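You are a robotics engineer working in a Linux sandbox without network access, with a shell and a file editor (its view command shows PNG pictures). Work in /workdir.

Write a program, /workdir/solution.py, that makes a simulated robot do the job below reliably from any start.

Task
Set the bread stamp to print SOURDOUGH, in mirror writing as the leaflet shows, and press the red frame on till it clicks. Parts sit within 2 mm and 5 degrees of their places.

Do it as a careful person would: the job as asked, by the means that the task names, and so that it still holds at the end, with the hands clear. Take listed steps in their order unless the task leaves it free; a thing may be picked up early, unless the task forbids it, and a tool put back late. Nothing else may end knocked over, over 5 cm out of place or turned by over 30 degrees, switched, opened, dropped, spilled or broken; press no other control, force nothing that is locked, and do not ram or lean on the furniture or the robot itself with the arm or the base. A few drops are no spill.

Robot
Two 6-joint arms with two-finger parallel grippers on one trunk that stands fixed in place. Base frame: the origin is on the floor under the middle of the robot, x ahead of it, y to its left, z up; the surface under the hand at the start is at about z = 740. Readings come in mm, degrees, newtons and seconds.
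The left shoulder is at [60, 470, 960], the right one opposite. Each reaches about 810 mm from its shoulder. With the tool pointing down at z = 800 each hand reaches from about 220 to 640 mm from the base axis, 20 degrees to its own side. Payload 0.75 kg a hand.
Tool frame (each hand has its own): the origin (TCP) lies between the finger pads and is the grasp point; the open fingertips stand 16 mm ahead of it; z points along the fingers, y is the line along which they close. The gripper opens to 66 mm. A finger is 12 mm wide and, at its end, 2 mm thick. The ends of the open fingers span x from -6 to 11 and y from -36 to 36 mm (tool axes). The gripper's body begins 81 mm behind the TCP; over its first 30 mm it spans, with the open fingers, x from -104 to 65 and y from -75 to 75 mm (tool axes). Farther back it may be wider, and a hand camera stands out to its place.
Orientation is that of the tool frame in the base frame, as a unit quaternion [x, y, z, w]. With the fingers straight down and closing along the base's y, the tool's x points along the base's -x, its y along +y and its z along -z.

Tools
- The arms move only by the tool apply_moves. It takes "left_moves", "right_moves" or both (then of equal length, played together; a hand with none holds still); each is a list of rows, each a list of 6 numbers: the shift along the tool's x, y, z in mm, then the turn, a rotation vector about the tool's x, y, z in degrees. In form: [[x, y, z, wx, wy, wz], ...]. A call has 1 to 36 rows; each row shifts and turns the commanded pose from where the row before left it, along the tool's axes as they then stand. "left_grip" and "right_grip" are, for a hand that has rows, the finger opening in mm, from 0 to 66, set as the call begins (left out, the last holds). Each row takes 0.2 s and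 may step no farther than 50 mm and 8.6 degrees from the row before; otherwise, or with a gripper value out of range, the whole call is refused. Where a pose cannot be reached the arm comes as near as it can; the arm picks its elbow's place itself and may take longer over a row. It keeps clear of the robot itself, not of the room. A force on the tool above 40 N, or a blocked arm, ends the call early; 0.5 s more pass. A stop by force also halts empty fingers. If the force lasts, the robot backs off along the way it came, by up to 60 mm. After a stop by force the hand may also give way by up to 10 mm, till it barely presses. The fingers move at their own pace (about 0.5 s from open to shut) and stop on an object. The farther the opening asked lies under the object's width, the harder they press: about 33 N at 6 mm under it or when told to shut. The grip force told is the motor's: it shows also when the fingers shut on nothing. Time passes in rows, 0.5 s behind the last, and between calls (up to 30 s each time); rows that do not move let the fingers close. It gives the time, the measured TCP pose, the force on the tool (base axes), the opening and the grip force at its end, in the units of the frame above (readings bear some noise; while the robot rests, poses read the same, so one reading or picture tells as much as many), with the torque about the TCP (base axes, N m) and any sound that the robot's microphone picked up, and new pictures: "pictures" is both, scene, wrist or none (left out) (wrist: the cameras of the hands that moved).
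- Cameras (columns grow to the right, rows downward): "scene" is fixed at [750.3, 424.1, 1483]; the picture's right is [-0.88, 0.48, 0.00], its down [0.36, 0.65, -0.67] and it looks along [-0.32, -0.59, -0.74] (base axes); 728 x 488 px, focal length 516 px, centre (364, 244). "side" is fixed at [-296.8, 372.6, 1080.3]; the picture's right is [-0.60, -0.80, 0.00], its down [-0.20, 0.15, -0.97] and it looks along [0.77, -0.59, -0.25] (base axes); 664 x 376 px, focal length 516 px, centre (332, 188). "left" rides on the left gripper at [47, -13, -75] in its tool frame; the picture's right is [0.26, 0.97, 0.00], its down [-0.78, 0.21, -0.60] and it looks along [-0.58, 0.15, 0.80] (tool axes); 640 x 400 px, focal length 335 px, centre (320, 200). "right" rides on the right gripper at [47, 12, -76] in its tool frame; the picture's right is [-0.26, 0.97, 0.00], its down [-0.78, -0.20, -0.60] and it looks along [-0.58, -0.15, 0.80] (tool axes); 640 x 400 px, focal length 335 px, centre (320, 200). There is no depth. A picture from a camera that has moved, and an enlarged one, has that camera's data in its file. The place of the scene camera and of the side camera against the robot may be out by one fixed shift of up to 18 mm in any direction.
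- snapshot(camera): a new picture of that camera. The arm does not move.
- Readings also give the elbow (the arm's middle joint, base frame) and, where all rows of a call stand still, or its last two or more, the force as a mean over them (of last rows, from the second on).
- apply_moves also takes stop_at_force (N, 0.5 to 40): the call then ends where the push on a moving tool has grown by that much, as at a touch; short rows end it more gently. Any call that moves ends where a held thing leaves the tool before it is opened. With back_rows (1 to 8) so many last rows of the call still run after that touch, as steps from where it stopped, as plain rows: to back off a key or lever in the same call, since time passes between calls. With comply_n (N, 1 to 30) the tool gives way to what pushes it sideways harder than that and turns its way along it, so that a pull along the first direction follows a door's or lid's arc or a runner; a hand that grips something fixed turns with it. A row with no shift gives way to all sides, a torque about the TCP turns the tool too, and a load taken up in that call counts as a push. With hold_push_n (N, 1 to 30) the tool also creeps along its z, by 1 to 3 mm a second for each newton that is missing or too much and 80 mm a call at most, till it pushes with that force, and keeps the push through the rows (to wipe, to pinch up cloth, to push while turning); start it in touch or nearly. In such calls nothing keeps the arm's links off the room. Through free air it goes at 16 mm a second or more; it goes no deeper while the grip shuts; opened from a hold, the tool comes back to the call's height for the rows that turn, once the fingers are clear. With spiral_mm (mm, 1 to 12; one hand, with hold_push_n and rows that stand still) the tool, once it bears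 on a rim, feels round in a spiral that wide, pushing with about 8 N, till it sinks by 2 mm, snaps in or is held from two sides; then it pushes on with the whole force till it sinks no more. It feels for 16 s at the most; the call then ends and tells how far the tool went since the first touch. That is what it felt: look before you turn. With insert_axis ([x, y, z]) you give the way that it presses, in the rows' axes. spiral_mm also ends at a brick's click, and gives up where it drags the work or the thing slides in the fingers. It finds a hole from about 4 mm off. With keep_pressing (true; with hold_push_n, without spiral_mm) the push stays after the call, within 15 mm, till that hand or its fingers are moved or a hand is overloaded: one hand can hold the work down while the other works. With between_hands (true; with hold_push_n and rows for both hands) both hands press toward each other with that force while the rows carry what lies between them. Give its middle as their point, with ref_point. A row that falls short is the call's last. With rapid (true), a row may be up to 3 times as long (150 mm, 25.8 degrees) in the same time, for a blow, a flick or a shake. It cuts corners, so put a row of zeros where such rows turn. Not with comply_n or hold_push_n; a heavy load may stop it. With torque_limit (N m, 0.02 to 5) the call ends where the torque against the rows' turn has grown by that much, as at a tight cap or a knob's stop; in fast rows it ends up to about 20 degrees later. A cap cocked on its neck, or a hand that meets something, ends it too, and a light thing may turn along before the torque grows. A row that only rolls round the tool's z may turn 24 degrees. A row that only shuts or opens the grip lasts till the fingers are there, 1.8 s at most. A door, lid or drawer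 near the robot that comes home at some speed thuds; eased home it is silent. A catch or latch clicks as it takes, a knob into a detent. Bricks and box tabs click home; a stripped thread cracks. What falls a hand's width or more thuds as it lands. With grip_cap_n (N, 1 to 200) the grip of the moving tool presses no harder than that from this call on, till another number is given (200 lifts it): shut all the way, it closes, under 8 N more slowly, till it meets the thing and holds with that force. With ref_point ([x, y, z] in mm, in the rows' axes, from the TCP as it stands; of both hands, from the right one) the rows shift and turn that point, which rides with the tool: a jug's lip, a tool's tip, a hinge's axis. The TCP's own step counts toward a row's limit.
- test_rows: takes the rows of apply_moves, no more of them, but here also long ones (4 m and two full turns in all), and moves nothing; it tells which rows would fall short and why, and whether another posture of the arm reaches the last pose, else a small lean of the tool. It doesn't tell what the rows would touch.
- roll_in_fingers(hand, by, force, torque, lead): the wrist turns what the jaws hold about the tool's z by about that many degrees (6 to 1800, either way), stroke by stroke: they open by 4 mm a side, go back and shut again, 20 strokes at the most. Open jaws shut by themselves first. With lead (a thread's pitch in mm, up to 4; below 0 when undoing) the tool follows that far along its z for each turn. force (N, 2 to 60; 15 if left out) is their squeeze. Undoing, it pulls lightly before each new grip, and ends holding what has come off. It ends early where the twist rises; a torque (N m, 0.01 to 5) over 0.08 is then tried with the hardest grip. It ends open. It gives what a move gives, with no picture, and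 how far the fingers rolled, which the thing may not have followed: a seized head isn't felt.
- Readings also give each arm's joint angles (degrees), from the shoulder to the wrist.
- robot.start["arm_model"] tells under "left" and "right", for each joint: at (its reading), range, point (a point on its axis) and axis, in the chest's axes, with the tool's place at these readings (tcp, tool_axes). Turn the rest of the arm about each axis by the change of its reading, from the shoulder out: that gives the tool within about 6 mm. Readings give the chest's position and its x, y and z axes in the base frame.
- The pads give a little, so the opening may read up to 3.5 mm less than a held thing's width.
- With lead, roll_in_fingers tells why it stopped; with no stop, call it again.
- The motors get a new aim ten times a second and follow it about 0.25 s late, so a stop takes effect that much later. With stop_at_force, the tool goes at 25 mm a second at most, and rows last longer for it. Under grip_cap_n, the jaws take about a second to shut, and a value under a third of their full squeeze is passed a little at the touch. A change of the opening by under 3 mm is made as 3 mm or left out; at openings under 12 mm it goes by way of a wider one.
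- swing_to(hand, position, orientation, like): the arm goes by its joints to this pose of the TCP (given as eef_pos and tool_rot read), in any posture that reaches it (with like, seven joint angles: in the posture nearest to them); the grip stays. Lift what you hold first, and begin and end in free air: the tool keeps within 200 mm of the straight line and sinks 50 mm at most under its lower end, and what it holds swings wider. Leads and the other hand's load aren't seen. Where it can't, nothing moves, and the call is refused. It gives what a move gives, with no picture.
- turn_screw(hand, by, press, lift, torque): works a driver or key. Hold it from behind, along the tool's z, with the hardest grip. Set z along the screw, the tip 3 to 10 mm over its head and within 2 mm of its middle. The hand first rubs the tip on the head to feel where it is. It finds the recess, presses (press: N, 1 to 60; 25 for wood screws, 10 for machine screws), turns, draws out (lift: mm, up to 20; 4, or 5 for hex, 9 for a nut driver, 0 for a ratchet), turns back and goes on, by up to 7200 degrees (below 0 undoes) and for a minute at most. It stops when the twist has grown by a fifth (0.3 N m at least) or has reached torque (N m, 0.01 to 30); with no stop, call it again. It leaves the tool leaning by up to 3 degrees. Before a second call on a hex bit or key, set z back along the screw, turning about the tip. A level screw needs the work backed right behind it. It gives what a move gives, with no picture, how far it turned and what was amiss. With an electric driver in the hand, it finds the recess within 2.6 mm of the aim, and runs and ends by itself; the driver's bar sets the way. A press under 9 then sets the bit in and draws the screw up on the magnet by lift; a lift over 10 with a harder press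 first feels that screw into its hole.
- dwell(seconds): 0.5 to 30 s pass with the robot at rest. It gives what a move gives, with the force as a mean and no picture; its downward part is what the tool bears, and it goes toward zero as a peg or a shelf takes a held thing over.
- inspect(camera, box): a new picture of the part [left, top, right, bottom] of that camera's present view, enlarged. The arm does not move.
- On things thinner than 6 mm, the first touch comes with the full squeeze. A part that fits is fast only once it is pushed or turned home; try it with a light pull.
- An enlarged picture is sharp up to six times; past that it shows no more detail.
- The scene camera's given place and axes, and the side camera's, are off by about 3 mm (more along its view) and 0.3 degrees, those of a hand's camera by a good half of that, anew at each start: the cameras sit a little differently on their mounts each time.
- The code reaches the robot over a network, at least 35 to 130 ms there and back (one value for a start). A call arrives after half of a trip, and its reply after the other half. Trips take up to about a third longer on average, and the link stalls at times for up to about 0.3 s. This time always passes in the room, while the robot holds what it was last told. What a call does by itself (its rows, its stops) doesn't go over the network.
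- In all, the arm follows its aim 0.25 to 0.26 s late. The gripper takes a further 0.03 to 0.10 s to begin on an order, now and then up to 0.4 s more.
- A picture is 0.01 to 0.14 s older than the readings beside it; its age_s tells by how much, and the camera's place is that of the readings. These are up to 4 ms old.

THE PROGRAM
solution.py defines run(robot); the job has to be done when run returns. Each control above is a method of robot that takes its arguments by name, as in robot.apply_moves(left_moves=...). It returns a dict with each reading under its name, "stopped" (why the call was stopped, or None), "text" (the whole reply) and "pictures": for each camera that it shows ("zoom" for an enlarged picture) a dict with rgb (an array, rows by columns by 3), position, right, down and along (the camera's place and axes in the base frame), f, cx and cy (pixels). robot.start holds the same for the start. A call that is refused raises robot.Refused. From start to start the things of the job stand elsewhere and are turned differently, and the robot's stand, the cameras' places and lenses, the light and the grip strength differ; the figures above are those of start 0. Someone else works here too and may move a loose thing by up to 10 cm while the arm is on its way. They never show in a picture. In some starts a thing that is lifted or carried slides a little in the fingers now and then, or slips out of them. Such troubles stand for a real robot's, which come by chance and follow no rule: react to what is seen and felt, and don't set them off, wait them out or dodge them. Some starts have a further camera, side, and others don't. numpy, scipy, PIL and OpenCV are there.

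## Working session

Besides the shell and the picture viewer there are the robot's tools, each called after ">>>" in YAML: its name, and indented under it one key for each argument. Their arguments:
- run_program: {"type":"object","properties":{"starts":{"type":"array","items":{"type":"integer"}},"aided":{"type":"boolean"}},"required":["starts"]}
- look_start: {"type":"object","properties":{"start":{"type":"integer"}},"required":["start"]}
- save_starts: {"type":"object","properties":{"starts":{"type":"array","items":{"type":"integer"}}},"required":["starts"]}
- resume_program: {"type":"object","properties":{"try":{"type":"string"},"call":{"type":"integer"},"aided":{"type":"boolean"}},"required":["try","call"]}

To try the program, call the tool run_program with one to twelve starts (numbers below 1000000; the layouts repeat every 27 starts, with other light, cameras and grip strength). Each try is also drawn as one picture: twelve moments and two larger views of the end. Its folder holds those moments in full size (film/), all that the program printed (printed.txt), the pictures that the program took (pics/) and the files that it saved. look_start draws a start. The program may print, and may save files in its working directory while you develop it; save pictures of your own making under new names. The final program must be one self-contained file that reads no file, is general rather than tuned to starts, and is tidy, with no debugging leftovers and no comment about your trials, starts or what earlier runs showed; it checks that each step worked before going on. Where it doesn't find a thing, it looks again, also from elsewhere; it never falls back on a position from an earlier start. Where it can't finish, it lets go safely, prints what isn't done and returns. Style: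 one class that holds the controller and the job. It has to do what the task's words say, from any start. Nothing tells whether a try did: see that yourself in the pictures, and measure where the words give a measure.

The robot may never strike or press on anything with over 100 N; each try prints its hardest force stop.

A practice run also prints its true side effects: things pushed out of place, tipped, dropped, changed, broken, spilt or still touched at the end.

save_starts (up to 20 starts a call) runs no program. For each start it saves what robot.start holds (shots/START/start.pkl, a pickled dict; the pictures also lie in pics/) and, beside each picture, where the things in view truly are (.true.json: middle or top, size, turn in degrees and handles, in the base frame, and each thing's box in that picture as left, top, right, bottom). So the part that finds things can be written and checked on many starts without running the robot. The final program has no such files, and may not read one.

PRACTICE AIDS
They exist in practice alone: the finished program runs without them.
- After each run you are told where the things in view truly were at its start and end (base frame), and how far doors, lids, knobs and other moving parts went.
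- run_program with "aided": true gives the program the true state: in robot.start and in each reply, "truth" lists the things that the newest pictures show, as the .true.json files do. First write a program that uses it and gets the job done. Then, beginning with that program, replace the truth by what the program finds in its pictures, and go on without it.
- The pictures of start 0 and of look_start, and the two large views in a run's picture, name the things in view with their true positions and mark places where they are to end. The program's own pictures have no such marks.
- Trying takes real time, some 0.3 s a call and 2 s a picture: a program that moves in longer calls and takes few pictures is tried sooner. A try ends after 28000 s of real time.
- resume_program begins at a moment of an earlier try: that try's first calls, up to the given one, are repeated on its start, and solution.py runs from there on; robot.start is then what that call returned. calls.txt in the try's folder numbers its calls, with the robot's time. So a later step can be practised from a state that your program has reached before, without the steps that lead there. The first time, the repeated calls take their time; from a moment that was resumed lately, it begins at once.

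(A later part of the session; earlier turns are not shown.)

```bash
cd /workdir && cat src/f_find.py src/g_plan.py
```

```text
# ---------------------------------------------------------------- finding things in pictures

CELL = 4.0
MAP_LOW = np.array([240.0, -700.0])
MAP_SHAPE = (140, 270)


def table_grid(height, step=CELL):
    """Points over the whole table map, at a height above the table; rows run along x."""
    cells = np.indices(np.multiply(MAP_SHAPE, CELL / step).astype(int)).transpose(1, 2, 0)
    return np.dstack([MAP_LOW + (cells + 0.5) * step, np.full(cells.shape[:2], TABLE_Z + height)])


def map_values(table_map, points):
    cells = np.clip(((points[..., :2] - MAP_LOW) / CELL).astype(int), 0, np.subtract(MAP_SHAPE, 1))
    return table_map[cells[..., 0], cells[..., 1]]


def clear_mask(view, shapes, border=5):
    """Where a picture is not covered by these solids."""
    mask = np.ones(view["rgb"].shape[:2], np.uint8)
    for corners in shapes:
        cv2.fillConvexPoly(mask, cv2.convexHull(project(view, corners)[0].astype(np.int32)), 0)
    return ndimage.minimum_filter(mask, 2 * border + 1)


def shows(view, points, steepest=62.0, border=2):
    """Which points a picture shows, from no flatter than this angle off the upright."""
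    pixels, depth = project(view, points)
    sight = view["position"] - points
    inside = in_picture(view, pixels, border) & (sight[..., 2] > np.cos(np.radians(steepest)) * norm(sight))
    columns, rows = np.where(inside[..., None], pixels, 0).astype(int).T
    return inside & (view["clear"][rows, columns].T > 0)


def sampled(view, points, blur=0.0):
    image = view["rgb"].astype(np.float32)
    return colours_at(cv2.GaussianBlur(image, (0, 0), blur) if blur else image, project(view, points)[0])


def tints(view, height):
    """Map of how much redder and how much more saturated than the table a picture is, and where it can tell."""
    points = table_grid(height)
    shown = shows(view, points)
    red, green, blue = np.log(sampled(view, points, 1.0) + 4).transpose(2, 0, 1)
    redness, saturation = red - green - 0.57 * (green - blue), red - blue
    middle = shown & (np.abs(points[..., 0] - 450) < 190) & (np.abs(points[..., 1] + 150) < 450)
    if middle.sum() < 200:
        return redness, saturation, shown & False
    wood = middle & (saturation > np.percentile(saturation[middle], 25)) & (green > np.percentile(green[middle], 20))
    return redness - np.median(redness[wood]), saturation - np.median(saturation[wood]), shown


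def bare_table(view):
    """Map of where a picture shows bare table (1), something else (-1) or nothing (0)."""
    redness, saturation, shown = tints(view, 0.0)
    return shown * np.where((np.abs(redness) < 0.07) & (np.abs(saturation) < 0.2), 1, -1)


def slab_guesses(views, name):
    """Rough poses of the block or the frame, from where the pictures show its colour."""
    (half_x, half_y, height), window = (BLOCK, (0, 0)) if name == "block" else (FRAME, WINDOW)
    votes, count = np.zeros(MAP_SHAPE, np.float32), np.zeros(MAP_SHAPE, np.float32)
    for view in views:
        redness, _, shown = tints(view, height - 2)
        share = np.clip((redness - 0.04) / 0.08, 0, 1) * (redness < 0.55) if name == "block" else redness > 0.55
        votes += shown * (2.0 * share - 0.7)
        count += shown
    votes /= np.maximum(count, 1)
    x, y = (np.indices((71, 71)) - 35) * CELL
    best = np.full(MAP_SHAPE, -np.inf)
    angles = np.zeros(MAP_SHAPE)
    for angle in np.arange(-180, 0, 4.0):
        along, across = np.abs(np.tensordot(turn(z=-angle)[:2, :2], [x, y], 1))
        outer = np.clip(0.5 - np.maximum(along - half_x, across - half_y) / CELL, 0, 1)
        solid = outer * np.clip(0.5 + np.maximum(along - window[0], across - window[1]) / CELL, 0, 1)
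        around = (np.maximum(along - half_x, across - half_y) < 10) - solid
        score = cv2.filter2D(votes, -1, np.float32((solid - 0.5 * around) / solid.sum()),
                             borderType=cv2.BORDER_CONSTANT)
        angles[score > best] = angle
        best = np.maximum(best, score)
    peaks = np.argwhere((best == ndimage.maximum_filter(best, 15)) & (best > 0.45))
    peaks = sorted(map(tuple, peaks), key=lambda cell: -best[cell])[:3]
    return [shift(*table_grid(height * (name == "block"))[cell]) @ turn(z=angles[cell]) for cell in peaks]


GLYPH_STEP = 0.75
GLYPH_HALF = 16


def glyph_patterns():
    """Every glyph at every ten degrees, as zero-mean patterns with the masks of their faces."""
    x, y = (np.indices((2 * GLYPH_HALF + 1,) * 2).reshape(2, -1) - GLYPH_HALF) * GLYPH_STEP
    labels, patterns, masks = [], [], []
    for letter, (field, _, _) in OUTLINES.items():
        for angle in range(0, 180 if letter in SYMMETRIC else 360, 10):
            u, v = turn(z=-angle)[:2, :2] @ [x, y]
            mask = (np.abs(u) < BODY[0] - 0.3) & (np.abs(v) < BODY[1] - 0.3)
            distance = ndimage.map_coordinates(field, (np.array([v, u]) + 10) * len(field) / 20, order=1)
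            pattern = np.clip(distance - 0.2, -0.9, 0.9)
            pattern = mask * (pattern - pattern[mask].mean())
            labels.append((letter, angle))
            patterns.append(pattern / norm(pattern))
            masks.append(mask)
    return labels, np.array(patterns, np.float32), np.array(masks, np.float32)


GLYPH_LABELS, GLYPH_PATTERNS, GLYPH_MASKS = glyph_patterns()


def glyph_matches(view, pose, span, letters=GLYPHS):
    """How well each glyph matches near a letter's pose: (likeness, letter, pose), the best first."""
    count = int(span / GLYPH_STEP)
    x, y = (np.indices((2 * (count + GLYPH_HALF) + 1,) * 2) - count - GLYPH_HALF) * GLYPH_STEP
    points = carry(pose, np.dstack([x, y, np.full(x.shape, GLYPH_TOP - 1.3)]))
    pixels_per_step = GLYPH_STEP * view["f"] / project(view, pose[:3, 3])[1]
    grey = np.sqrt(sampled(view, points, 0.4 * pixels_per_step).mean(2))
    windows = np.lib.stride_tricks.sliding_window_view(grey - grey.mean(), (2 * GLYPH_HALF + 1,) * 2)
    windows = windows.reshape(-1, GLYPH_PATTERNS.shape[1])
    chosen = [k for k, (letter, _) in enumerate(GLYPH_LABELS) if letter in letters]
    masks = GLYPH_MASKS[chosen]
    spread = windows ** 2 @ masks.T - (windows @ masks.T) ** 2 / masks.sum(1)
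    likeness = windows @ GLYPH_PATTERNS[chosen].T / np.sqrt(np.maximum(spread, 0) + 0.05 * masks.sum(1))
    best = {}
    for k in np.argsort(likeness.max(0)):
        letter, angle = GLYPH_LABELS[chosen[k]]
        place = (np.array(divmod(likeness[:, k].argmax(), 2 * count + 1)) - count) * GLYPH_STEP
        best[letter] = likeness[:, k].max(), letter, pose @ shift(*place) @ turn(z=angle)
    return sorted(best.values(), key=lambda match: -match[0])


def dark_spots(view):
    """Places on the table where a picture shows small dark marks at the height of the glyphs."""
    points = table_grid(GLYPH_TOP - 1.3, 1.0)
    grey = sampled(view, points).mean(2) + 5
    shown = shows(view, points[2::4, 2::4])
    darkness = 1 - grey / cv2.morphologyEx(grey, cv2.MORPH_CLOSE, np.ones((11, 11), np.uint8))
    darkness = cv2.GaussianBlur(darkness, (0, 0), 4.5)[2::4, 2::4]
    peaks = (darkness == ndimage.maximum_filter(darkness, 5)) & (darkness > 0.1)
    return table_grid(0.0)[peaks & ndimage.binary_erosion(shown)]


def fit_letter(view, letter, pose, reaches=(2.5, 1.0, 0.5), doubt=(8, 4)):
    return fit_part([view], lambda eye: letter_edges(letter, eye), pose, (0, 0, 22), doubt, reaches)[:2]


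def read_letter(view, pose, span, letters=GLYPHS):
    """The letter that stands near a pose, as (letter, pose), or None."""
    matches = glyph_matches(view, pose, span, letters)
    fits = []
    for likeness, letter, guess in matches[:3]:
        if likeness > max(0.5, matches[0][0] - 0.12):
            fitted, score = fit_letter(view, letter, guess, (3, 1.5, 1.0, 0.5), (10, 5))
            fits.append((score + likeness, score, letter, fitted))
    _, score, letter, fitted = max(fits, key=lambda fit: fit[0], default=(0, 0, None, None))
    return (letter, fitted) if score > 0.55 else None

# ---------------------------------------------------------------- grasps and room for the hand

PAD = 11.0                          # the middle of the pads' hold, along the tool's z
HOVER = 55.0
RELAY_COST = 0.7
PLATFORM_X, PLATFORM_Z = 190.0, 836.0       # the robot's own deck


def grasp_pose(lowest, spin, tilt, along=0.0):
    """A tool pose in a part's frame, with the fingertips' lowest corner at a given height."""
    height = lowest + 6 * np.cos(np.radians(tilt)) + 5.5 * abs(np.sin(np.radians(tilt)))
    return shift(along, 0, height) @ turn(z=spin) @ DOWN @ turn(y=tilt) @ shift(z=-PAD)


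def grasp_set(lowest, spins, tilts, places=(0.0,), worst=30.0):
    """Grasps with how unwelcome each is: leaning, askew or off the middle."""
    choices = list(itertools.product(spins, tilts, places))
    costs = [0.5 * (tilt / worst) ** 2 + (wrap(spin, 90) / 25) ** 2 + (place / 90) ** 2 for spin, tilt, place in choices]
    return np.array([grasp_pose(lowest, *choice) for choice in choices]), np.array(costs)


ASKEW = [quarter + off for quarter in range(0, 360, 90) for off in (-24, -12, 0, 12, 24)]
# For each kind of part: the grasps that it can be fitted with, and those that will do to move it.
GRASPS = {
    "letter": (grasp_set(11.5, (0, 180), range(-30, 31, 5)), grasp_set(11.5, ASKEW, range(-49, 50, 7))),
    "frame": (grasp_set(2.5, (0, 180), range(-30, 31, 5), range(-30, 31, 15)),
              grasp_set(2.5, (0, 180), range(-42, 43, 7), range(-90, 91, 18))),
}
BOXES = {
    "letter": [FOOT_BOX, box((-BODY[0], BODY[0]), (-BODY[1], BODY[1]), (0, GLYPH_TOP))],
    "block": [box((-BLOCK[0], BLOCK[0]), (-BLOCK[1], BLOCK[1]), (-BLOCK[2], 0)),
              box((-PIN[0] - 3, PIN[0] + 3), (-3, 3), (0, PIN[2]))],
    "frame": [box((-FRAME[0], FRAME[0]), (-FRAME[1], FRAME[1]), (0, FRAME[2]))],
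}
SHAPES = {                          # what a carried part hides
    "letter": BOXES["letter"],
    "frame": [box(*bar, (0, FRAME[2])) * (side, side, 1) for side in (-1, 1)
              for bar in [((-FRAME[0], FRAME[0]), (WINDOW[1], FRAME[1])), ((WINDOW[0], FRAME[0]), (-FRAME[1], FRAME[1]))]],
}


def kind_of(part):
    return "letter" if part["name"] in GLYPHS else part["name"]


def shell(corners, step):
    """Points along all the lines between some corners."""
    lines = [np.linspace(a, b, int(norm(b - a) / step) + 2) for a, b in itertools.combinations(corners, 2)]
    return np.unique((np.vstack(lines) * 2 / step).round(), axis=0) * step / 2


GRIPPER_BODY = np.vstack([shell(box((-104, 65), (-75, 75), (-81, -81)), 16), shell(box((-104, 65), (-75, 75), (-170, -170)), 40),
                          shell(box((30, 65), (-32, 32), (-68, -68)), 16)])
FINGER_SHELL = np.vstack([shell(FINGER, 4), KNUCKLE])


def distance_to(points, parts):
    """How far each point is from the nearest of some parts."""
    nearest = np.full(points.shape[:-1], 200.0)
    for part in parts:
        local = carry(inv(part["pose"]), points)
        for corners in BOXES[kind_of(part)]:
            beyond = np.maximum(corners.min(0) - local, local - corners.max(0))
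            nearest = np.minimum(nearest, norm(np.maximum(beyond, 0)) + np.minimum(beyond.max(-1), 0))
    return nearest


def opening_for(part, grasp):
    """How wide to open for a grasp."""
    return min(66.0, np.ptp(BOXES[kind_of(part)][-1] @ grasp[:3, 1]) + 13)


def keep_out_heights(views, parts):
    """Heights over the table map that the hand must stay above, for all but the job's own parts.
    Whatever is not bare table is taken to rise steeply from its edge, as the leaflet does."""
    seen = np.array([bare_table(view) for view in views])
    points = table_grid(5.0)
    bare = (seen > 0).any(0)
    unknown = ~bare & (distance_to(points, parts) > 24) & (points[..., 0] > 262)
    unknown &= (seen < 0).any(0) | (points[..., 0] > 640)
    unknown = ndimage.binary_opening(unknown, np.ones((4, 4)))
    heights = np.where(ndimage.binary_dilation(unknown), 22 + 2.2 * CELL * ndimage.distance_transform_edt(unknown), 0)
    wall = ((seen < 0).any(0) & ~bare).sum(0) > 2 * bare.sum(0) + 5
    heights[:, :max(np.flatnonzero(wall[:40]), default=15) + 1] = 1000
    return TABLE_Z + heights


def same_letter(one, other):
    """Whether two sightings from different places are of the same letter."""
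    apart = norm(one["pose"][:2, 3] - other["pose"][:2, 3])
    turned = abs(wrap(heading(one["pose"]) - heading(other["pose"]), 180 if one["name"] in SYMMETRIC else 360))
    return apart < 8 or (one["name"] == other["name"] and apart < 45 and turned < 14)
```

```bash
cd /workdir && head -c 28000 src/h_class.py
```

```text
# ---------------------------------------------------------------- the controller and the job

class Mishap(Exception):
    """A step did not work; the job goes on from what can be seen afterwards."""


class StampSetter:
    def __init__(self, robot):
        self.robot = robot
        self.note(robot.start)
        chest = shift(*self.state["chest position"])
        self.shoulder = {hand: carry(chest, robot.start["arm_model"][hand]["point"][1]) for hand in HANDS}
        self.aim = {hand: self.reading[hand] for hand in HANDS}
        self.busy = set(HANDS)          # hands that are over the work
        # What the pictures have shown of each hand's true lean and height against its readings.
        self.tip = {hand: np.eye(4) for hand in HANDS}
        self.rise = {hand: 0.0 for hand in HANDS}
        self.camera = {hand: moved_view(inv(self.reading[hand]), robot.start["pictures"][hand]) for hand in HANDS}
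        self.letters = []               # the loose ones
        self.block = self.frame = None
        self.seated = ""                # the letters in the block
        self.load = None                # the part in a hand
        self.last_seen = None           # where a part went missing
        self.keep_out = np.full(MAP_SHAPE, TABLE_Z)
        self.overviews = []
        self.outlooks = [outlook for hand in HANDS for outlook in self.outlooks_of(hand)]

    # ------------------------------------------------------------ where the hands are

    def note(self, reply):
        self.state = reply
        self.reading = {hand: shift(*reply[hand + "_eef_pos"]) for hand in HANDS}
        for hand, pose in self.reading.items():
            pose[:3, :3] = Rotation.from_quat(reply[hand + "_tool_rot"]).as_matrix()

    def correction(self, hand, at):
        return shift(*at[:3, 3] + UP * self.rise[hand]) @ self.tip[hand] @ shift(*-at[:3, 3])

    def pose(self, hand):
        return self.correction(hand, self.reading[hand]) @ self.reading[hand]

    def width(self, hand):
        return self.state[hand + "_width"]

    def holds(self, hand):
        return self.load is not None and self.load["hand"] == hand

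    def joints_for(self, hand, pose):
        """The joint angles at which the tool truly has this pose."""
        read = inv(self.tip[hand]) @ pose
        read[:3, 3] = pose[:3, 3] - UP * self.rise[hand]
        return joint_angles(read, self.shoulder[hand])

    def level(self, hand, seen, height, trust=1.0):
        """Learn a hand's error from a part that truly lies level at this height above the table.
        Gives the change that this makes to all that the hand sees from here."""
        tcp = self.pose(hand)[:3, 3]
        axis = np.cross(seen[:3, 2], UP)
        upright = turn(*axis / max(norm(axis), 1e-9) * lean(seen) * trust)
        change = shift(*tcp) @ upright @ shift(*-tcp)
        rise = (TABLE_Z + height - (change @ seen)[2, 3]) * trust
        self.tip[hand] = upright @ self.tip[hand]
        self.rise[hand] += rise
        return shift(z=rise) @ change

    # ------------------------------------------------------------ moving

    def play(self, hand, aims, grip=None, **options):
        """Send the motors' aim through these poses; tells whether it got to the end."""
        poses = [self.aim[hand]]
        for aim in aims:
            poses += between(poses[-1], aim)
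        poses += poses[-1:] * SETTLING_ROWS
        rows = [twist(inv(before) @ after).tolist() for before, after in zip(poses, poses[1:])]
        if grip is not None:
            options[hand + "_grip"] = float(grip)
        for first in range(0, len(rows), 36):
            self.note(self.robot.apply_moves(**{hand + "_moves": rows[first:first + 36]}, **options))
            self.aim[hand] = poses[min(first + 36, len(rows))]
            if self.state["stopped"]:
                self.aim[hand] = self.reading[hand]
                return False
        return True

    def anchor(self, hand):
        """Give the motors an aim that is known exactly; rows only ever change it, and their errors add up."""
        aim = tool_pose(joint_angles(self.reading[hand], self.shoulder[hand]) - SAG, self.shoulder[hand])
        try:
            self.note(self.robot.swing_to(
                hand=hand, position=aim[:3, 3].tolist(), orientation=Rotation.from_matrix(aim[:3, :3]).as_quat().tolist(),
                like=list(self.state[hand + "_joint angles"])))
        except self.robot.Refused:
            return
        self.aim[hand] = aim

    def follow(self, hand, path, grip=None, **options):
        """Lead the joints along a path of angles, aiming ahead by what friction and weight hold back."""
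        before, aims = joint_angles(self.reading[hand], self.shoulder[hand]), []
        for angles in path:
            way = np.clip((angles - before) / 0.1, -1, 1)
            aims.append(tool_pose(angles - SAG + way * FRICTION, self.shoulder[hand]))
            before = angles
        return self.play(hand, aims, grip, **options)

    def move(self, hand, *goals, step=40.0, **options):
        """Take the tool through the goals in straight lines."""
        poses = [self.pose(hand)]
        for goal in goals:
            poses += between(poses[-1], goal, step, 7.0)
        return self.follow(hand, [self.joints_for(hand, pose) for pose in poses[1:]], **options)

    def nudge(self, hand, *goals, step=4.0, **options):
        """A short and exact move, mostly up or down."""
        poses, path = [self.pose(hand)], [joint_angles(self.reading[hand], self.shoulder[hand])]
        for goal in goals:
            poses += between(poses[-1], goal, step, 7.0)
        for pose in poses[1:]:
            path.append(nudged(path[-1], tool_pose(self.joints_for(hand, pose), self.shoulder[hand]), self.shoulder[hand]))
        return self.follow(hand, path[1:], **options)

    def wiggle(self, hand, radius):
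        """Rub the load round in a shrinking circle with the wrist, keeping the push on it."""
        centre, aims = joint_angles(self.aim[hand], self.shoulder[hand]), []
        pitch = np.radians(centre[4])
        for k, size in enumerate(np.linspace(np.degrees(radius / HAND), 0, 15)):
            roll, nod = size * np.sin(k) / np.sin(pitch), size * np.cos(k)
            aims.append(tool_pose(centre + (0, 0, 0, roll, nod, -roll * np.cos(pitch)), self.shoulder[hand]))
        return self.play(hand, aims)

    def headroom(self, hand, tool):
        """How far the hand and its load pass over the work and the things round it."""
        points = [GRIPPER_BODY, np.array([[0, 0, 17]])]
        if self.holds(hand):
            points.append(carry(self.load["grip"], BOXES[kind_of(self.load)][0]))
        points = carry(tool, np.vstack(points))
        return (points[:, 2] - np.maximum(map_values(self.keep_out, points), TABLE_Z + STAMP_HEIGHT)).min()

    def travel(self, hand, goal, grip=None):
        """Rise clear of the work, swing over by the joints and come down at the goal."""
        for other in self.busy - {hand}:
            self.park(other)
        self.busy.add(hand)
        self.anchor(hand)
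        start = self.pose(hand)
        ends = [shift(z=max(0.0, TRAVEL_Z - pose[2, 3])) @ pose for pose in (start, goal)]
        first, last = (self.joints_for(hand, pose) for pose in ends)
        path = [self.joints_for(hand, pose) for pose in between(start, ends[0], 35.0)]
        parts = np.linspace(0, 1, 121)
        poses = [tool_pose(first + (last - first) * part, self.shoulder[hand]) for part in parts]
        heights = np.linspace(poses[0][2, 3], poses[-1][2, 3], len(parts))
        poses = [shift(z=height - pose[2, 3]) @ pose for pose, height in zip(poses, heights)]
        lifts = ndimage.maximum_filter1d([np.clip(20 - self.headroom(hand, pose), 0, 80) for pose in poses], 15)
        poses = [shift(z=lift) @ pose for pose, lift in zip(poses, lifts)]
        latest = poses[0]
        for pose, following in zip(poses[1:], poses[2:]):
            gap = twist(inv(latest) @ following)
            if norm(gap[:3]) > 40 or norm(gap[3:]) > 7.5:
                path.append(joint_angles(pose, self.shoulder[hand]))
                latest = pose
        path.append(last)
        path += [self.joints_for(hand, pose) for pose in between(ends[1], goal, 25.0)]
        return self.follow(hand, path, grip)

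    def park(self, hand):
        """Take a hand away to its own side."""
        others, self.busy = self.busy - {hand}, set()
        self.travel(hand, shift(*self.shoulder[hand] + (260, -0.1 * self.shoulder[hand][1], 60)) @ DOWN)
        self.busy = others

    def set_grip(self, hand, opening, **options):
        return self.play(hand, [self.aim[hand]], opening, **options)

    # ------------------------------------------------------------ looking

    def view(self, hand, points=None):
        """A picture from a hand's camera, enlarged round the given points."""
        if points is None:
            picture = self.robot.snapshot(camera=hand)["pictures"][hand]
        else:
            camera = moved_view(self.pose(hand), self.camera[hand])
            area = zoom_box(camera, project(camera, points)[0])
            picture = self.robot.inspect(camera=hand, box=area)["pictures"]["zoom"]
        view = moved_view(self.correction(hand, self.reading[hand]), picture)
        view["fingers"] = solids(self.pose(hand), finger_shapes(self.width(hand)), 1.5)
        view["clear"] = clear_mask(view, [carry(self.pose(hand), corners) for corners in self.in_view(hand)])
        return view

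    def in_view(self, hand):
        """The fingers and what they hold, as solids in the tool frame."""
        held = SHAPES[kind_of(self.load)] if self.holds(hand) else []
        return finger_shapes(self.width(hand)) + [carry(self.load["grip"], corners) for corners in held]

    def vantage(self, hand, above, points):
        """The pose near a given one from which a hand sees most of some points."""
        camera = {**self.camera[hand], "clear": clear_mask(self.camera[hand], self.in_view(hand), 12)}
        offsets = np.array(list(itertools.product(range(-100, 101, 20), range(-100, 101, 20), (0, 30, 60))))
        poses = np.array([shift(*offset) @ above for offset in offsets])
        costs = strain(poses, self.shoulder[hand]) / 4 + norm(offsets) / 300
        costs -= [shows(moved_view(pose, camera), points, 55, 15).mean() for pose in poses]
        return next((pose for pose in poses[np.argsort(costs)] if self.headroom(hand, pose) > 15), above)

    def outlooks_of(self, hand):
        """High poses from which a hand looks down on the table, each with the map of what it sees."""
        camera = dict(self.camera[hand])
        camera["clear"] = clear_mask(camera, finger_shapes(66), 20)
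        points = table_grid(GLYPH_TOP, 4 * CELL)
        for x, y, angle in itertools.product(range(300, 561, 65), range(-480, 321, 80), range(0, 360, 30)):
            pose = shift(x, y, TABLE_Z + 240) @ turn(z=angle) @ DOWN @ turn(y=22)
            if strain(pose, self.shoulder[hand]) < 0.2:
                yield hand, pose, shows(moved_view(pose, camera), points, 45, 25)

    def search(self, satisfied, near=None, most=14):
        """Look over the table, first where it has not been seen, till what is sought has turned up."""
        points = table_grid(0.0, 4 * CELL)
        interest = np.where((points[..., 0] < 670) & (np.abs(points[..., 1] + 160) < 390), 1.0, 0.2)
        if near is not None:
            interest *= 0.002 + np.exp(-(norm(points[..., :2] - near[:2]) / 130) ** 4)
        whole = interest.sum()
        for _ in range(most):
            def worth(outlook):
                hand, pose, sees = outlook
                swing = np.abs(self.joints_for(hand, pose) - self.joints_for(hand, self.pose(hand))).max()
                return interest[sees].sum() / (1 + swing / 500 + 0.3 * (hand not in self.busy))

            outlook = max(self.outlooks, key=worth)
            self.travel(outlook[0], outlook[1], grip=66)
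            self.scan(outlook[0])
            interest[outlook[2]] *= 0.05
            if satisfied(1 - interest.sum() / whole):
                return True
        return False

    def scan(self, hand):
        """Take in the letters that a hand sees from where it is."""
        view = self.view(hand)
        bare = ndimage.uniform_filter((bare_table(view) >= 0).astype(float), 17)
        guesses = [glyph_matches(view, shift(*spot), 8)[0] for spot in dark_spots(view) if map_values(bare, spot) > 0.4]
        change, fresh = np.eye(4), []
        for likeness, _, guess in sorted(guesses, key=lambda match: -match[0]):
            guess = change @ guess
            if likeness < 0.68:
                break
            found = read_letter(self.view(hand, carry(guess, GLYPH_BOX * 2)), guess, 4)
            if found and lean(found[1]) < 12:
                step = self.level(hand, found[1], 0.0, 1 / (len(fresh) + 1))
                change = step @ change
                fresh = [{"name": name, "pose": step @ pose}
                         for name, pose in [(each["name"], each["pose"]) for each in fresh] + [found]]
        for letter in fresh:
            self.letters = [other for other in self.letters if not same_letter(letter, other)]
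        self.letters += [{"name": letter["name"], "pose": flat(letter["pose"])} for letter in fresh]
        self.overviews.append(moved_view(change, view))

    def find_slab(self, name, views):
        """The block or the frame in some pictures, or None."""
        edges = (lambda eye: stamp_edges(eye, self.seated)) if name == "block" else frame_edges
        corners = BOXES[name][0] * (1, 1, 0)
        for guess in slab_guesses(views, name):
            view = max(views, key=lambda each: shows(each, carry(guess, shell(corners, 10))).sum())
            guess = min(slab_guesses([view], name), key=lambda pose: norm(pose[:3, 3] - guess[:3, 3]), default=guess)
            pose, score, _ = fit_part([view], edges, guess, doubt=(10, 3), reaches=(9, 3, 1.5))
            if score > 0.45:
                return {"name": name, "pose": flat(pose, BLOCK[2] * (name == "block"))}
        return None

    def survey(self):
        def satisfied(covered):
            names = "".join(letter["name"] for letter in self.letters)
            if covered < 0.85:
                return False
            self.block = self.block or self.find_slab("block", self.overviews)
            self.frame = self.frame or self.find_slab("frame", self.overviews)
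            return self.block and self.frame and all(names.count(name) >= WORD.count(name) for name in WORD)

        self.search(satisfied)
        self.keep_out = keep_out_heights(self.overviews, self.parts())

    # ------------------------------------------------------------ planning

    def parts(self, *but):
        """All known parts that are not in a hand, without the given ones."""
        seated = [{"name": name, "pose": self.block["pose"] @ pocket_pose(index)} for index, name in enumerate(self.seated)]
        return [part for part in self.letters + seated + [self.block, self.frame]
                if part and not any(part is other for other in but)]

    def crowding(self, tool, opening, parts, fingertips=True):
        """How tight a place is for the hand; endless where it would touch something."""
        fingers = np.vstack(finger_corners(FINGER_SHELL[fingertips | (FINGER_SHELL[:, 2] < -15)], opening))
        fingers, body = carry(tool, fingers), carry(tool, GRIPPER_BODY)
        floors = [map_values(self.keep_out, points) for points in (fingers, body)]
        floors[1] = np.where(body[:, 0] < PLATFORM_X, PLATFORM_Z, floors[1])
        room = min(distance_to(fingers, parts).min(), np.where(floors[0] > TABLE_Z, fingers[:, 2] - floors[0], 99).min(),
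                   0.4 * distance_to(body, parts).min(), 0.4 * (body[:, 2] - floors[1]).min())
        return 2 * max(0.0, 1 - room / 10) ** 2 if room > 1.5 else np.inf

    def reach_costs(self, hand, poses, grasps):
        """The strain of taking parts at these poses with these grasps, from above."""
        tools = np.asarray(poses)[:, None] @ grasps
        return np.maximum(strain(tools, self.shoulder[hand]), strain(shift(z=HOVER) @ tools, self.shoulder[hand]))

    def plan(self, part, grasps, places, place_costs, fitting):
        """The best hand, grasp and place to take a part to, as (cost, hand, grasp, place)."""
        grasps, grasp_costs = grasps
        others = self.parts(part)
        takings = [(cost, hand, grasp) for hand in HANDS
                   for cost, grasp in zip(self.reach_costs(hand, [part["pose"]], grasps)[0] + grasp_costs, grasps)]
        best = np.inf, None, None, None
        for cost, hand, grasp in sorted(takings, key=lambda taking: taking[0]):
            if cost + min(place_costs, default=np.inf) >= best[0]:
                break
            opening = opening_for(part, grasp)
            costs = cost + self.reach_costs(hand, places, grasp[None])[:, 0] + place_costs
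            if costs.min() < best[0]:
                costs += self.crowding(part["pose"] @ grasp, opening, others)
            for k in np.argsort(costs)[:12]:
                if costs[k] < best[0]:
                    costs[k] += self.crowding(places[k] @ grasp, opening, others, not fitting)
                if costs[k] < best[0]:
                    best = costs[k], hand, grasp, places[k]
        return best

    def free_places(self, part):
        """Poses on bare table with room all round a part."""
        spots = table_grid(0.0, 6 * CELL).reshape(-1, 3)
        spots = spots[(spots[:, 0] > 285) & (spots[:, 0] < 600) & (np.abs(spots[:, 1] + 130) < 400)]
        places = np.array([shift(*spot) @ turn(z=angle) for spot in spots for angle in range(0, 360, 30)])
        outline = shell(BOXES[kind_of(part)][0] * (1, 1, 0), 24 if kind_of(part) == "letter" else 40)
        points = outline @ np.swapaxes(places[:, :3, :3], 1, 2) + places[:, None, :3, 3]
        taken = CELL * ndimage.distance_transform_edt(self.keep_out == TABLE_Z)
        room = np.minimum(distance_to(points, self.parts(part)), map_values(taken, points)).min(1)
        room = np.minimum(room, points[..., 0].min(1) - 245)
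        return places[room > 28], 0.5 * np.clip(1 - room[room > 28] / 60, 0, 1)

    def plan_relay(self, part, goals):
        """A move to a free place from which a part can be fitted with ease."""
        (grasps, grasp_costs), any_grasps = GRASPS[kind_of(part)]
        places, costs = self.free_places(part)
        onward = np.min([self.reach_costs(hand, places, grasps) + self.reach_costs(hand, goals, grasps).min(0) + grasp_costs
                         for hand in HANDS], axis=(0, 2))
        costs = costs + onward + norm(places[:, :2, 3] - goals[0][:2, 3]) / 1500
        good = costs < costs.min(initial=np.inf) + 1.0
        return self.plan(part, any_grasps, places[good], costs[good], False)

    def bring(self, parts, goals, fit):
        """Fit one of these parts at one of the goals, or first move it to where that can be done."""
        plans = [(self.plan(part, GRASPS[kind_of(part)][0], goals, np.zeros(len(goals)), True), part, fit) for part in parts]
        if min(plan[0][0] for plan in plans) > RELAY_COST:
            for part in parts:
                cost, *move = self.plan_relay(part, goals)
                plans.append(((cost + RELAY_COST, *move), part, self.put_down))
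        (cost, hand, grasp, place), part, finish = min(plans, key=lambda plan: plan[0][0])
        if hand is None:
            raise Mishap(f"no way found to take the {kind_of(part)}")
        self.take(hand, part, grasp)
        finish(hand, place)

    # ------------------------------------------------------------ taking and leaving

    def forget(self, part):
        self.letters = [other for other in self.letters if other is not part]
        self.frame = None if part is self.frame else self.frame
        self.last_seen = part["pose"][:3, 3]

    def sight(self, hand, part, rough):
        """Look closely at a part on the table and bring its pose up to date."""
        guess, name = part["pose"], part["name"]
        if name == "frame":
            view, pivot = self.view(hand), carry(inv(guess), self.pose(hand)[:3, 3]) * (1, 0, 0)
            pose, score, _ = fit_part([view], frame_edges, guess, pivot, (3, 1), (4, 1.5, 0.8))
            pose = locate_slab(view, frame_edges, guess, pivot) if rough or score < 0.5 else pose
        else:
            span = 24 if rough else 6
            view = self.view(hand, carry(guess, box((-14 - span, 14 + span), (-14 - span, 14 + span), (0, GLYPH_TOP))))
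            pose = (read_letter(view, guess, span, name) or (None, None))[1]
        if pose is None or lean(pose) > 12:
            self.forget(part)
            raise Mishap(f"the {name} is not where it was")
        pose = flat(self.level(hand, pose, 0.0) @ pose)
        if name in SYMMETRIC and abs(wrap(heading(pose) - heading(guess))) > 90:
            pose = pose @ turn(z=180)
        part["pose"] = pose
        if abs(wrap(heading(pose) - heading(guess))) > 15:
            raise Mishap(f"the {name} has been turned")

    def take(self, hand, part, grasp):
        above = shift(z=HOVER) @ part["pose"] @ grasp
        if part is self.frame:
            above = self.vantage(hand, above, carry(part["pose"], FRAME_TOP[:, :3]))
        self.travel(hand, above, opening_for(part, grasp))
        self.sight(hand, part, True)
        self.move(hand, shift(z=HOVER - 10) @ part["pose"] @ grasp, shift(z=22) @ part["pose"] @ grasp, step=15)
        self.sight(hand, part, False)
        goal = part["pose"] @ grasp
        if norm((self.pose(hand) - goal)[:2, 3]) > 5:
            self.move(hand, shift(z=17) @ goal, step=6)
        self.nudge(hand, shift(z=14) @ goal, goal, step=5)
        if (np.abs((inv(goal) @ self.pose(hand))[:3, 3]) > (2.0, 2.0, 1.8)).any():
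            self.nudge(hand, goal)
        self.set_grip(hand, 0)
        self.forget(part)
        self.load = {"name": part["name"], "hand": hand, "grip": inv(self.pose(hand)) @ part["pose"]}
        self.load["grip"][1, 3] = 0.0
        self.move(hand, shift(z=30) @ self.pose(hand), step=10)
        self.check_load()

    def load_pose(self):
        return self.pose(self.load["hand"]) @ self.load["grip"]

    def check_load(self):
        if self.width(self.load["hand"]) < 10:
            name, self.load = self.load["name"], None
            raise Mishap(f"the {name} is not in the fingers")

    def sight_load(self, view):
        """Bring up to date how the carried part sits in the fingers."""
        guess, name = self.load_pose(), self.load["name"]
        if name == "frame":
            pivot = inv(self.load["grip"])[:3, 3] * (1, 0, 0)
            pose, score, _ = fit_part([view], frame_edges, guess, pivot, (4, 3), (5, 2, 0.8))
            self.debug("frame in hand", round(score, 2))
        else:
            pose, score = fit_letter(view, name, guess)
            if score < 0.65 and (found := read_letter(view, guess, 9, name)):
                pose, score = found[1] @ turn(z=180 * (name in SYMMETRIC and found[1][:3, 0] @ guess[:3, 0] < 0)), 1.0
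        if score < 0.5:
            raise Mishap(f"the {name} cannot be made out in the fingers")
        self.load["grip"] = inv(self.pose(self.load["hand"])) @ pose

    def let_go(self, hand):
        """Take the push off, open, and draw the fingers up and away."""
        self.move(hand, self.pose(hand))
        self.set_grip(hand, self.width(hand) + 14)
        self.load = None
        self.move(hand, shift(z=HOVER) @ self.pose(hand), step=12)

    def put_down(self, hand, place):
        part = {"name": self.load["name"], "pose": place}
        self.travel(hand, shift(z=35) @ place @ inv(self.load["grip"]))
        self.check_load()
        self.sight_load(self.view(hand, None if part["name"] == "frame" else carry(self.load_pose(), GLYPH_BOX * 2)))
        goal = place @ inv(self.load["grip"])
        self.move(hand, shift(z=10) @ goal, step=12)
        self.nudge(hand, shift(z=-5) @ goal)
        self.let_go(hand)
        if part["name"] == "frame":
            self.frame = part
        else:
            self.letters.append(part)

    # ------------------------------------------------------------ putting the stamp together

    def sight_block(self, hand, view, along, rough):
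        """Bring the block's pose up to date from a close picture of it round a place along its length."""
        blockers = solids(self.load_pose(), SHAPES[kind_of(self.load)], 1.5) if self.load else []

        def edges(eye):
            return stamp_edges(eye, self.seated)

        if rough:
            pose = locate_slab(view, edges, self.block["pose"], (along, 0, 0), blockers)
        else:
            pose, score, samples = fit_part([view], edges, self.block["pose"], (along, 0, 0), (5, 1.5), (6, 2, 0.6), blockers)
            self.debug("block", round(score, 2), len(samples))
            pose = pose if score > 0.5 and len(samples) > 30 else None
        if pose is None:
            raise Mishap("the block is not where it was")
        self.block["pose"] = flat(self.level(hand, pose, BLOCK[2]) @ pose, BLOCK[2])

    def insert(self, hand, goal):
        """Lower the carried part to its seat on the block, looking and correcting on the way."""
        seat = inv(self.block["pose"]) @ goal
        is_frame = self.load["name"] == "frame"
        entry = BODY[2] - POCKET_DEPTH if is_frame else POCKET_DEPTH
        half_x, half_y = WINDOW if is_frame else FOOT[:2]
        corners = box((-half_x, half_x), (-half_y, half_y), (0,))

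        def tool_at(height):
            return self.block["pose"] @ shift(z=height) @ seat @ inv(self.load["grip"])

        def look(rough=False):
            """How high the part's corners are over the seat, and how far the worst lies beside it."""
            self.check_load()
            around = np.vstack([carry(self.load_pose(), GLYPH_BOX * 1.4),
                                carry(self.block["pose"] @ seat, box((-35, 35), (-30, 30), (8, 8)))])
            view = self.view(hand, None if rough or is_frame else around)
            self.sight_load(view)
            self.sight_block(hand, view, seat[0, 3], rough)
            off = carry(inv(self.block["pose"] @ seat) @ self.load_pose(), corners) - corners
            self.debug("off", twist(inv(self.block["pose"] @ seat) @ self.load_pose()))
            return off[:, 2].mean(), np.abs(off[:, :2]).max()

        landmarks = carry(self.block["pose"], box(seat[0, 3] + np.arange(-10, 51, 10), (-25, 0, 25), (0, 10)))
        self.travel(hand, self.vantage(hand, tool_at(entry + 55), landmarks))
        look(rough=True)
        while norm((tool_at(0) - self.pose(hand))[:2, 3]) > 55:
            self.move(hand, between(self.pose(hand), tool_at(entry + 35), 55)[0])
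            look()
        self.move(hand, tool_at(entry + 35), tool_at(entry + 26), step=15)
        look()
        self.move(hand, tool_at(entry + 10), step=6)
        for _ in range(14):
            height, miss = look()
            if height > entry + 16:
                break
            if height < entry - 3:
                self.nudge(hand, tool_at(-2), step=2.5)
                return
            if miss < 1.2 and height > entry + 0.5:
                self.nudge(hand, tool_at(entry - 4), step=2.5)
            elif miss < 1.7 and height < entry + 0.5:
                self.debug("wiggle")
                self.wiggle(hand, 7.0)
            elif miss < 4.5:
                self.nudge(hand, tool_at(entry + 3))
            else:
                self.move(hand, tool_at(entry + 8), step=6)
        raise Mishap(f"the {self.load['name']} would not go into its place")

    def set_letter(self, hand, goal):
        self.insert(hand, goal)
        self.let_go(hand)
        self.seated += WORD[len(self.seated)]

    def next_letter(self):
        name = WORD[len(self.seated)]

        def loose():
            return [letter for letter in self.le
```

```bash
cd /workdir && tail -c 1200 src/h_class.py; echo; echo ------; cat dev/dbg.py dev/e8.py dev/e6.py dev/mk.sh dev/ed.py dev/brief.py dev/lib.py dev/cal.py dev/t6.py
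```

```text
 if height < entry - 3:
                self.nudge(hand, tool_at(-2), step=2.5)
                return
            if miss < 1.2 and height > entry + 0.5:
                self.nudge(hand, tool_at(entry - 4), step=2.5)
            elif miss < 1.7 and height < entry + 0.5:
                self.debug("wiggle")
                self.wiggle(hand, 7.0)
            elif miss < 4.5:
                self.nudge(hand, tool_at(entry + 3))
            else:
                self.move(hand, tool_at(entry + 8), step=6)
        raise Mishap(f"the {self.load['name']} would not go into its place")

    def set_letter(self, hand, goal):
        self.insert(hand, goal)
        self.let_go(hand)
        self.seated += WORD[len(self.seated)]

    def next_letter(self):
        name = WORD[len(self.seated)]

        def loose():
            return [letter for letter in self.letters if letter["name"] == name]

        if not loose() and not self.search(lambda covered: loose(), self.last_seen):
            raise Mishap(f"no {name} can be found")
        goal = self.block["pose"] @ pocket_pose(len(self.seated))
        self.bring(loose(), [goal, goal @ turn(z=180)][:1 + (name in SYMMETRIC)], self.set_letter)

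------

import pickle,time,glob
np.set_printoptions(precision=2,suppress=True,linewidth=200)
def DEBUG(*a): print('      ',*a)
class Counted:
    def __init__(s,robot): s.r=robot; s.n=0; s.start=robot.start; s.Refused=robot.Refused
    def __getattr__(s,name):
        def call(**k):
            s.n+=1; r=getattr(s.r,name)(**k)
            heard=[l for l in r.get('text','').split('\n') if any(w in l.lower() for w in ('sound','heard','click','thud'))]
            if heard or r.get('stopped'): print('HEARD',s.n,heard,r.get('stopped'),{k:v for k,v in r.items() if 'sound' in k})
            return r
        return call
class Dev(StampSetter):
    def __init__(s,robot,resume=None):
        s.n=0; s.log=[]
        if resume:
            s.__dict__.update(pickle.load(open(resume,'rb'))); s.robot=Counted(robot); s.robot.n=int(resume[-7:-4])
            if 'left_eef_pos' in robot.start: s.note(robot.start)
            s.outlooks=[o for hand in HANDS for o in s.outlooks_of(hand)]
        else: super().__init__(Counted(robot))
    def checkpoint(s,what):
        print('      checkpoint',s.robot.n,what)
        d={k:v for k,v in s.__dict__.items() if k not in('robot','outlooks','overviews','log')}
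        d['state']={k:v for k,v in s.state.items() if k!='pictures'}; d['overviews']=[]
        pickle.dump(d,open(f'ck{s.robot.n:03d}.pkl','wb'))
    def view(s,hand,points=None):
        v=super().view(hand,points); s.n+=1; v['n']=s.n
        pickle.dump({**v,'clear':np.packbits(v['clear']),'rgb':cv2.imencode('.png',v['rgb'])[1],'tool':s.pose(hand),'read':s.reading[hand],'width':s.width(hand),'hand':hand,'load':s.load,'block':s.block,'frame':s.frame,'seated':s.seated},open(f'v{s.n:03d}.pkl','wb'))
        return v
    def follow(s,hand,path,grip=None,**o):
        q0=joint_angles(s.reading[hand],s.shoulder[hand]); a0=joint_angles(s.aim[hand],s.shoulder[hand])
        r=super().follow(hand,path,grip,**o)
        q=joint_angles(s.reading[hand],s.shoulder[hand]); a=joint_angles(s.aim[hand],s.shoulder[hand])
        s.log.append((hand,s.state['t'],q0,a0,np.array(path),a,q,s.state[hand+'_contact_force'],r,s.width(hand),True,SAG))
        e=s.reading[hand][:3,3]-tool_pose(path[-1],s.shoulder[hand])[:3,3]
        print(f"   t={s.state['t']:.1f} #{s.robot.n} {hand[0]} n={len(path)} err",e,'q',q-path[-1],'F',s.state[hand+'_contact_force'])
        return r
    def debug(s,*a): print(f'      v{s.n}',*a)
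    def bring(s,*a):
        s.checkpoint('bring'); return super().bring(*a)
    def take(s,hand,part,grasp):
        g=grasp@DOWN; tilt=np.degrees(np.arcsin(grasp[2,0])); spin=np.degrees(np.arctan2(-grasp[0,1],grasp[1,1]))
        print('TAKE',hand,part['name'],part['pose'][:2,3].round(),round(heading(part['pose'])),f'spin {spin:.0f} tilt {tilt:.0f} x {grasp[0,3]:.0f}','q',s.joints_for(hand,part['pose']@grasp).round(),'cpu',round(time.process_time(),1))
        super().take(hand,part,grasp); print('   width',s.width(hand))
    def sight_load(s,view):
        g=s.load['grip']; super().sight_load(view); d=twist(inv(g)@s.load['grip'])
        if np.abs(d).max()>.7: s.debug('load moved',d)
    def dump(s): pickle.dump(s.log,open('log.pkl','wb'))

def run(robot):
    class R: start=pickle.load(open('/workdir/shots/8/start.pkl','rb')); Refused=robot.Refused
    s=Dev(R); s.robot=Counted(robot); s.robot.n=336; s.note(robot.start); s.aim=dict(s.reading); s.busy={'left'}
    ov,letters,b,f=pickle.load(open('/workdir/runs/016_start8/ov.pkl','rb'))
    s.keep_out=keep_out_heights(ov,letters+[b,f]); s.frame=f; s.seated=WORD; s.letters=[l for l in letters if l['name'] in 'EY']
    s.block=loadv_block()
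    def fit(hand,goal):
        s.insert(hand,goal); s.checkpoint('inserted')
        v=s.view(hand); s.sight_load(v); s.sight_block(hand,v,0,False); s.debug('off',twist(inv(s.block['pose'])@s.load_pose()))
        p=s.pose(hand)
        for d in (6,12,18):
            s.nudge(hand,shift(z=-d)@p); print(s.state['text'][-400:])
            v=s.view(hand); s.sight_load(v); s.sight_block(hand,v,0,False); s.debug('off',twist(inv(s.block['pose'])@s.load_pose()))
        s.let_go(hand); s.view(hand); s.done=True
    s.done=False
    for _ in range(4):
        if s.done: break
        g=s.block['pose']
        s.bring([s.frame],[g,g@turn(z=180)],fit)
    print("\n"*40)
def loadv_block(): return pickle.load(open('/workdir/runs/016_start8/v128.pkl','rb'))['block']
def run(robot):
    s=Dev(robot); s.survey()
    print('t',s.state['t'],[(l['name'],l['pose'][:2,3].round(),round(heading(l['pose']))) for l in s.parts()])
    pickle.dump((s.overviews,s.letters,s.block,s.frame),open('ov.pkl','wb'))
    n=0
    while len(s.seated)<9 and n<3:
        try: s.next_letter()
        except Mishap as e:
            print('MISHAP',e); n+=1
            if s.load: break
    print('seated',s.seated,'t',s.state['t']); s.dump()
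    print("\n"*40)
cd /workdir; cat src/*.py dev/dbg.py dev/$1.py > solution.py; python3 -c "import solution"
def sub(path, old, new, count=1):
    path=path if '/' in path else __import__('glob').glob(f'/workdir/src/{path}_*.py')[0]
    s=open(path).read(); assert old in s, (path, old); open(path,'w').write(s.replace(old,new,count))
def cut(path, start, end, new):
    """replace from start up to (not including) end"""
    path=path if '/' in path else __import__('glob').glob(f'/workdir/src/{path}_*.py')[0]
    s=open(path).read(); i=s.index(start); j=s.index(end,i+1) if end else len(s)
    open(path,'w').write(s[:i]+new+s[j:])
import sys,re,glob
f=glob.glob(f'/workdir/runs/{sys.argv[1]}/printed.txt')[0]
line=''
for l in open(f):
    l=l.rstrip()
    m=re.match(r'\s+v(\d+) off \[(.*)\]',l)
    if m:
        v=[float(x) for x in m[2].split()]
        if abs(v[0])+abs(v[1])<20: line+=f' ({v[0]:.1f},{v[1]:.1f},{v[2]:.1f}'+(f' r{v[3]:.0f},{v[4]:.0f},{v[5]:.0f}' if max(map(abs,v[3:]))>1.5 else '')+')'
        else: line+=f' v{m[1]}'
    elif 'wiggle' in l: line+='W'
    elif 'checkpoint' in l: pass
    elif l.startswith('   t='):
        m=re.search(r'F \[(.*?)\](.*)',l); F=[float(x) for x in m[1].split(',')]
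        if F[2]>7: line+=f' F{F[2]:.0f}'
        if m[2].strip(): line+=' '+m[2].strip()[:100]
    elif 'width' in l: line+=' w'+l.split()[-1]
    elif 'pitch' in l:
        m=re.search(r'\[(.*)\] (.*)',l); e=sorted(map(int,m[1].split(','))); line+=f' p{e[-1]}/{e[-2]}'
    elif re.match(r'\s+v\d+ (load|block|frame in)',l) or not l: pass
    elif l.startswith('TAKE'):
        print(line); line=re.sub(r'\s+',' ',re.sub(r' q .*','',l[5:]))
    else: print(line); line=l[:300]
print(line)
import glob,pickle,sys,json,time,os
for f in sorted(glob.glob('/workdir/src/[a-g]_*.py')): exec(compile(open(f).read(),f,'exec'))
np.set_printoptions(precision=2,suppress=True,linewidth=200)
def draw(view,pose,rows,im=None,k=1):
    if im is None: im=cv2.resize(view['rgb'],None,fx=k,fy=k,interpolation=cv2.INTER_CUBIC)
    a=project(view,carry(pose,rows[:,:3]-rows[:,3:6]))[0]*k-.5;b=project(view,carry(pose,rows[:,:3]+rows[:,3:6]))[0]*k-.5
    for i,(p,q) in enumerate(zip(a,b)):
        if np.abs(p).max()>5000: continue
        h=rows[i,10] if rows.shape[1]>10 else 1
        cv2.line(im,tuple((p*16).astype(int).tolist()),tuple((q*16).astype(int).tolist()),(0,255,0) if h>0.4 else (255,0,255),1,cv2.LINE_AA,4)
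    return im
def tile(ims,cols,out='/tmp/a.png',k=1):
    if k!=1: ims=[cv2.resize(i,None,fx=k,fy=k,interpolation=cv2.INTER_AREA) for i in ims]
    h=max(i.shape[0] for i in ims);w=max(i.shape[1] for i in ims); M=np.zeros((h*((len(ims)+cols-1)//cols),w*cols,3),np.uint8)
    for n,i in enumerate(ims):
        if i.ndim==2: i=np.dstack([i]*3)
        M[n//cols*h:n//cols*h+i.shape[0],n%cols*w:n%cols*w+i.shape[1]]=i
    cv2.imwrite(out,M[...,::-1])
def text(im,s,y=14):
    cv2.putText(im,s,(3,y),0,.5,(0,0,0),3); cv2.putText(im,s,(3,y),0,.5,(255,255,0),1); return im
def loadv(run,n):
    d=run if os.path.isdir(str(run)) else glob.glob(f'/workdir/runs/{run}*')[0]
    v=pickle.load(open(f'{d}/v{n:03d}.pkl','rb')); v['rgb']=cv2.imdecode(v['rgb'],1)
    if v['clear'].ndim==1: v['clear']=np.unpackbits(v['clear']).reshape(v['rgb'].shape[:2])
    return v

def DEBUG(*a): print('      ',*a)

def camera_pose(view):
    pose = shift(*view["position"])
    pose[:3, :3] = Rotation.from_matrix(np.c_[view["right"], view["down"], view["along"]]).as_matrix()
    return pose
exec(open('/workdir/dev/lib.py').read())
SRC=open('/workdir/src/c_edges.py').read()
SRC=SRC.replace("OUTLINES = {letter: glyph_outline(letter) for letter in GLYPHS}","")
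def calibrate(groups,edges_of,params,setter,pivot=(0,0,0),iters=6,reach=.8):
    # groups: [views,pose,tag]
    names=list(params); x=np.array([params[n] for n in names],float)
    def model(x):
        g=dict(globals()); g.update(setter(dict(zip(names,x)))); exec(SRC,g); return g
    for it in range(iters):
        g0=model(x); gs=[model(x+0.002*np.eye(len(x))[k]) for k in range(len(x))]
        A=[];b=[];W=[]
        for gi,G in enumerate(groups):
            for v in G[0]:
                eye=carry(inv(G[1]),v['position']); r0=edges_of(g0,G[2])(eye)
                f=edge_candidates(v,G[1],r0,np.array(pivot,float),reach,())
                if f is None: continue
                rows,motion,offset,strength,pm=f
                J=np.zeros((len(rows),len(x)+6*len(groups)))
                for k,g in enumerate(gs):
                    r1=edges_of(g,G[2])(eye); D=r1[None,:,:3]-rows[:,None,:3]; d=norm(D); j=d.argmin(1)
                    dd=D[np.arange(len(rows)),j]; dd[d.min(1)>.05]=0
                    J[:,k]=(dd*motion[:,:3]).sum(1)/.002
                J[:,len(x)+6*gi:len(x)+6*gi+6]=motion
                w=np.maximum(pm*.8,.12)[:,None]*(2 if it<iters//2 else 1); vote=strength*np.exp(-.5*(offset/w)**2); sh=vote/(vote.sum(1,keepdims=True)+.15)
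                A.append(J); W.append(sh.sum(1)/w[:,0]**2); b.append((sh*offset).sum(1)/(sh.sum(1)+1e-9))
        A=np.vstack(A);b=np.concatenate(b);W=np.concatenate(W)
        N=(A.T*W)@A+np.eye(A.shape[1])*1e-1; s=np.linalg.solve(N,(A.T*W)@b)
        x+=s[:len(x)]
        for gi,G in enumerate(groups): G[1]=G[1]@shift(*pivot)@untwist(s[len(x)+6*gi:len(x)+6*gi+6])@shift(*-np.array(pivot))
        print(it,round(W.sum()),' '.join(f'{n}={v:.2f}' for n,v in zip(names,x)))
    print('sd',np.sqrt(np.diag(np.linalg.inv(N)))[:len(x)])
    return model(x)
exec(open('/workdir/dev/cal.py').read())
groups=[]
for run in ('016_start0','016_start8','012_start22','013_start8'):
    ov=pickle.load(open(f'runs/{run}/ov.pkl','rb'))[0]
    for v in ov:
        for g in slab_guesses([v],'frame')[:1]:
            p,sc,rows=fit_part([v],frame_edges,g,(0,0,0),(10,3),(9,3,1.5))
            if sc>.6 and len(rows)>120: groups.append([[v],p,None])
for run,n in (('017_start8',1),('017_start8',2),('017_start8',3),('013_start0',48),('014_start0',46)):
    v=loadv(run,n)
    g=(v['frame']['pose'] if n<3 else v['tool']@v['load']['grip']) if n<4 else shift(599,-123,740)@turn(z=-94)
    p,sc,rows=fit_part([v],frame_edges,g,(0,0,0) if n<4 else (100,0,0),(12,4),(11,4,1.5,.8)); print(n,sc,len(rows))
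    if sc>.6: groups.append([[v],p,None])
print(len(groups))
def setter(p): return dict(FRAME=(113.5,22.,p['H']),WINDOW_CHAMFER=p['wc'],FRAME_CORNER=p['cr'],WINDOW=(p['wx'],p['wy']),HOLE=p['h'],PIN=(p['px'],2.9,6.2))
g=calibrate(groups,lambda g,t:g['frame_edges'],dict(wc=1,H=10,cr=7,wx=93.5,wy=10,h=3.2,px=104),setter,iters=12,reach=1.6)
for vs,P,_ in groups: print(round(P[2,3],1),round(lean(P),1),round(fit_part(vs,g['frame_edges'],P,doubt=(1e-3,1e-3),reaches=(.8,))[1],2),end='; ')
```

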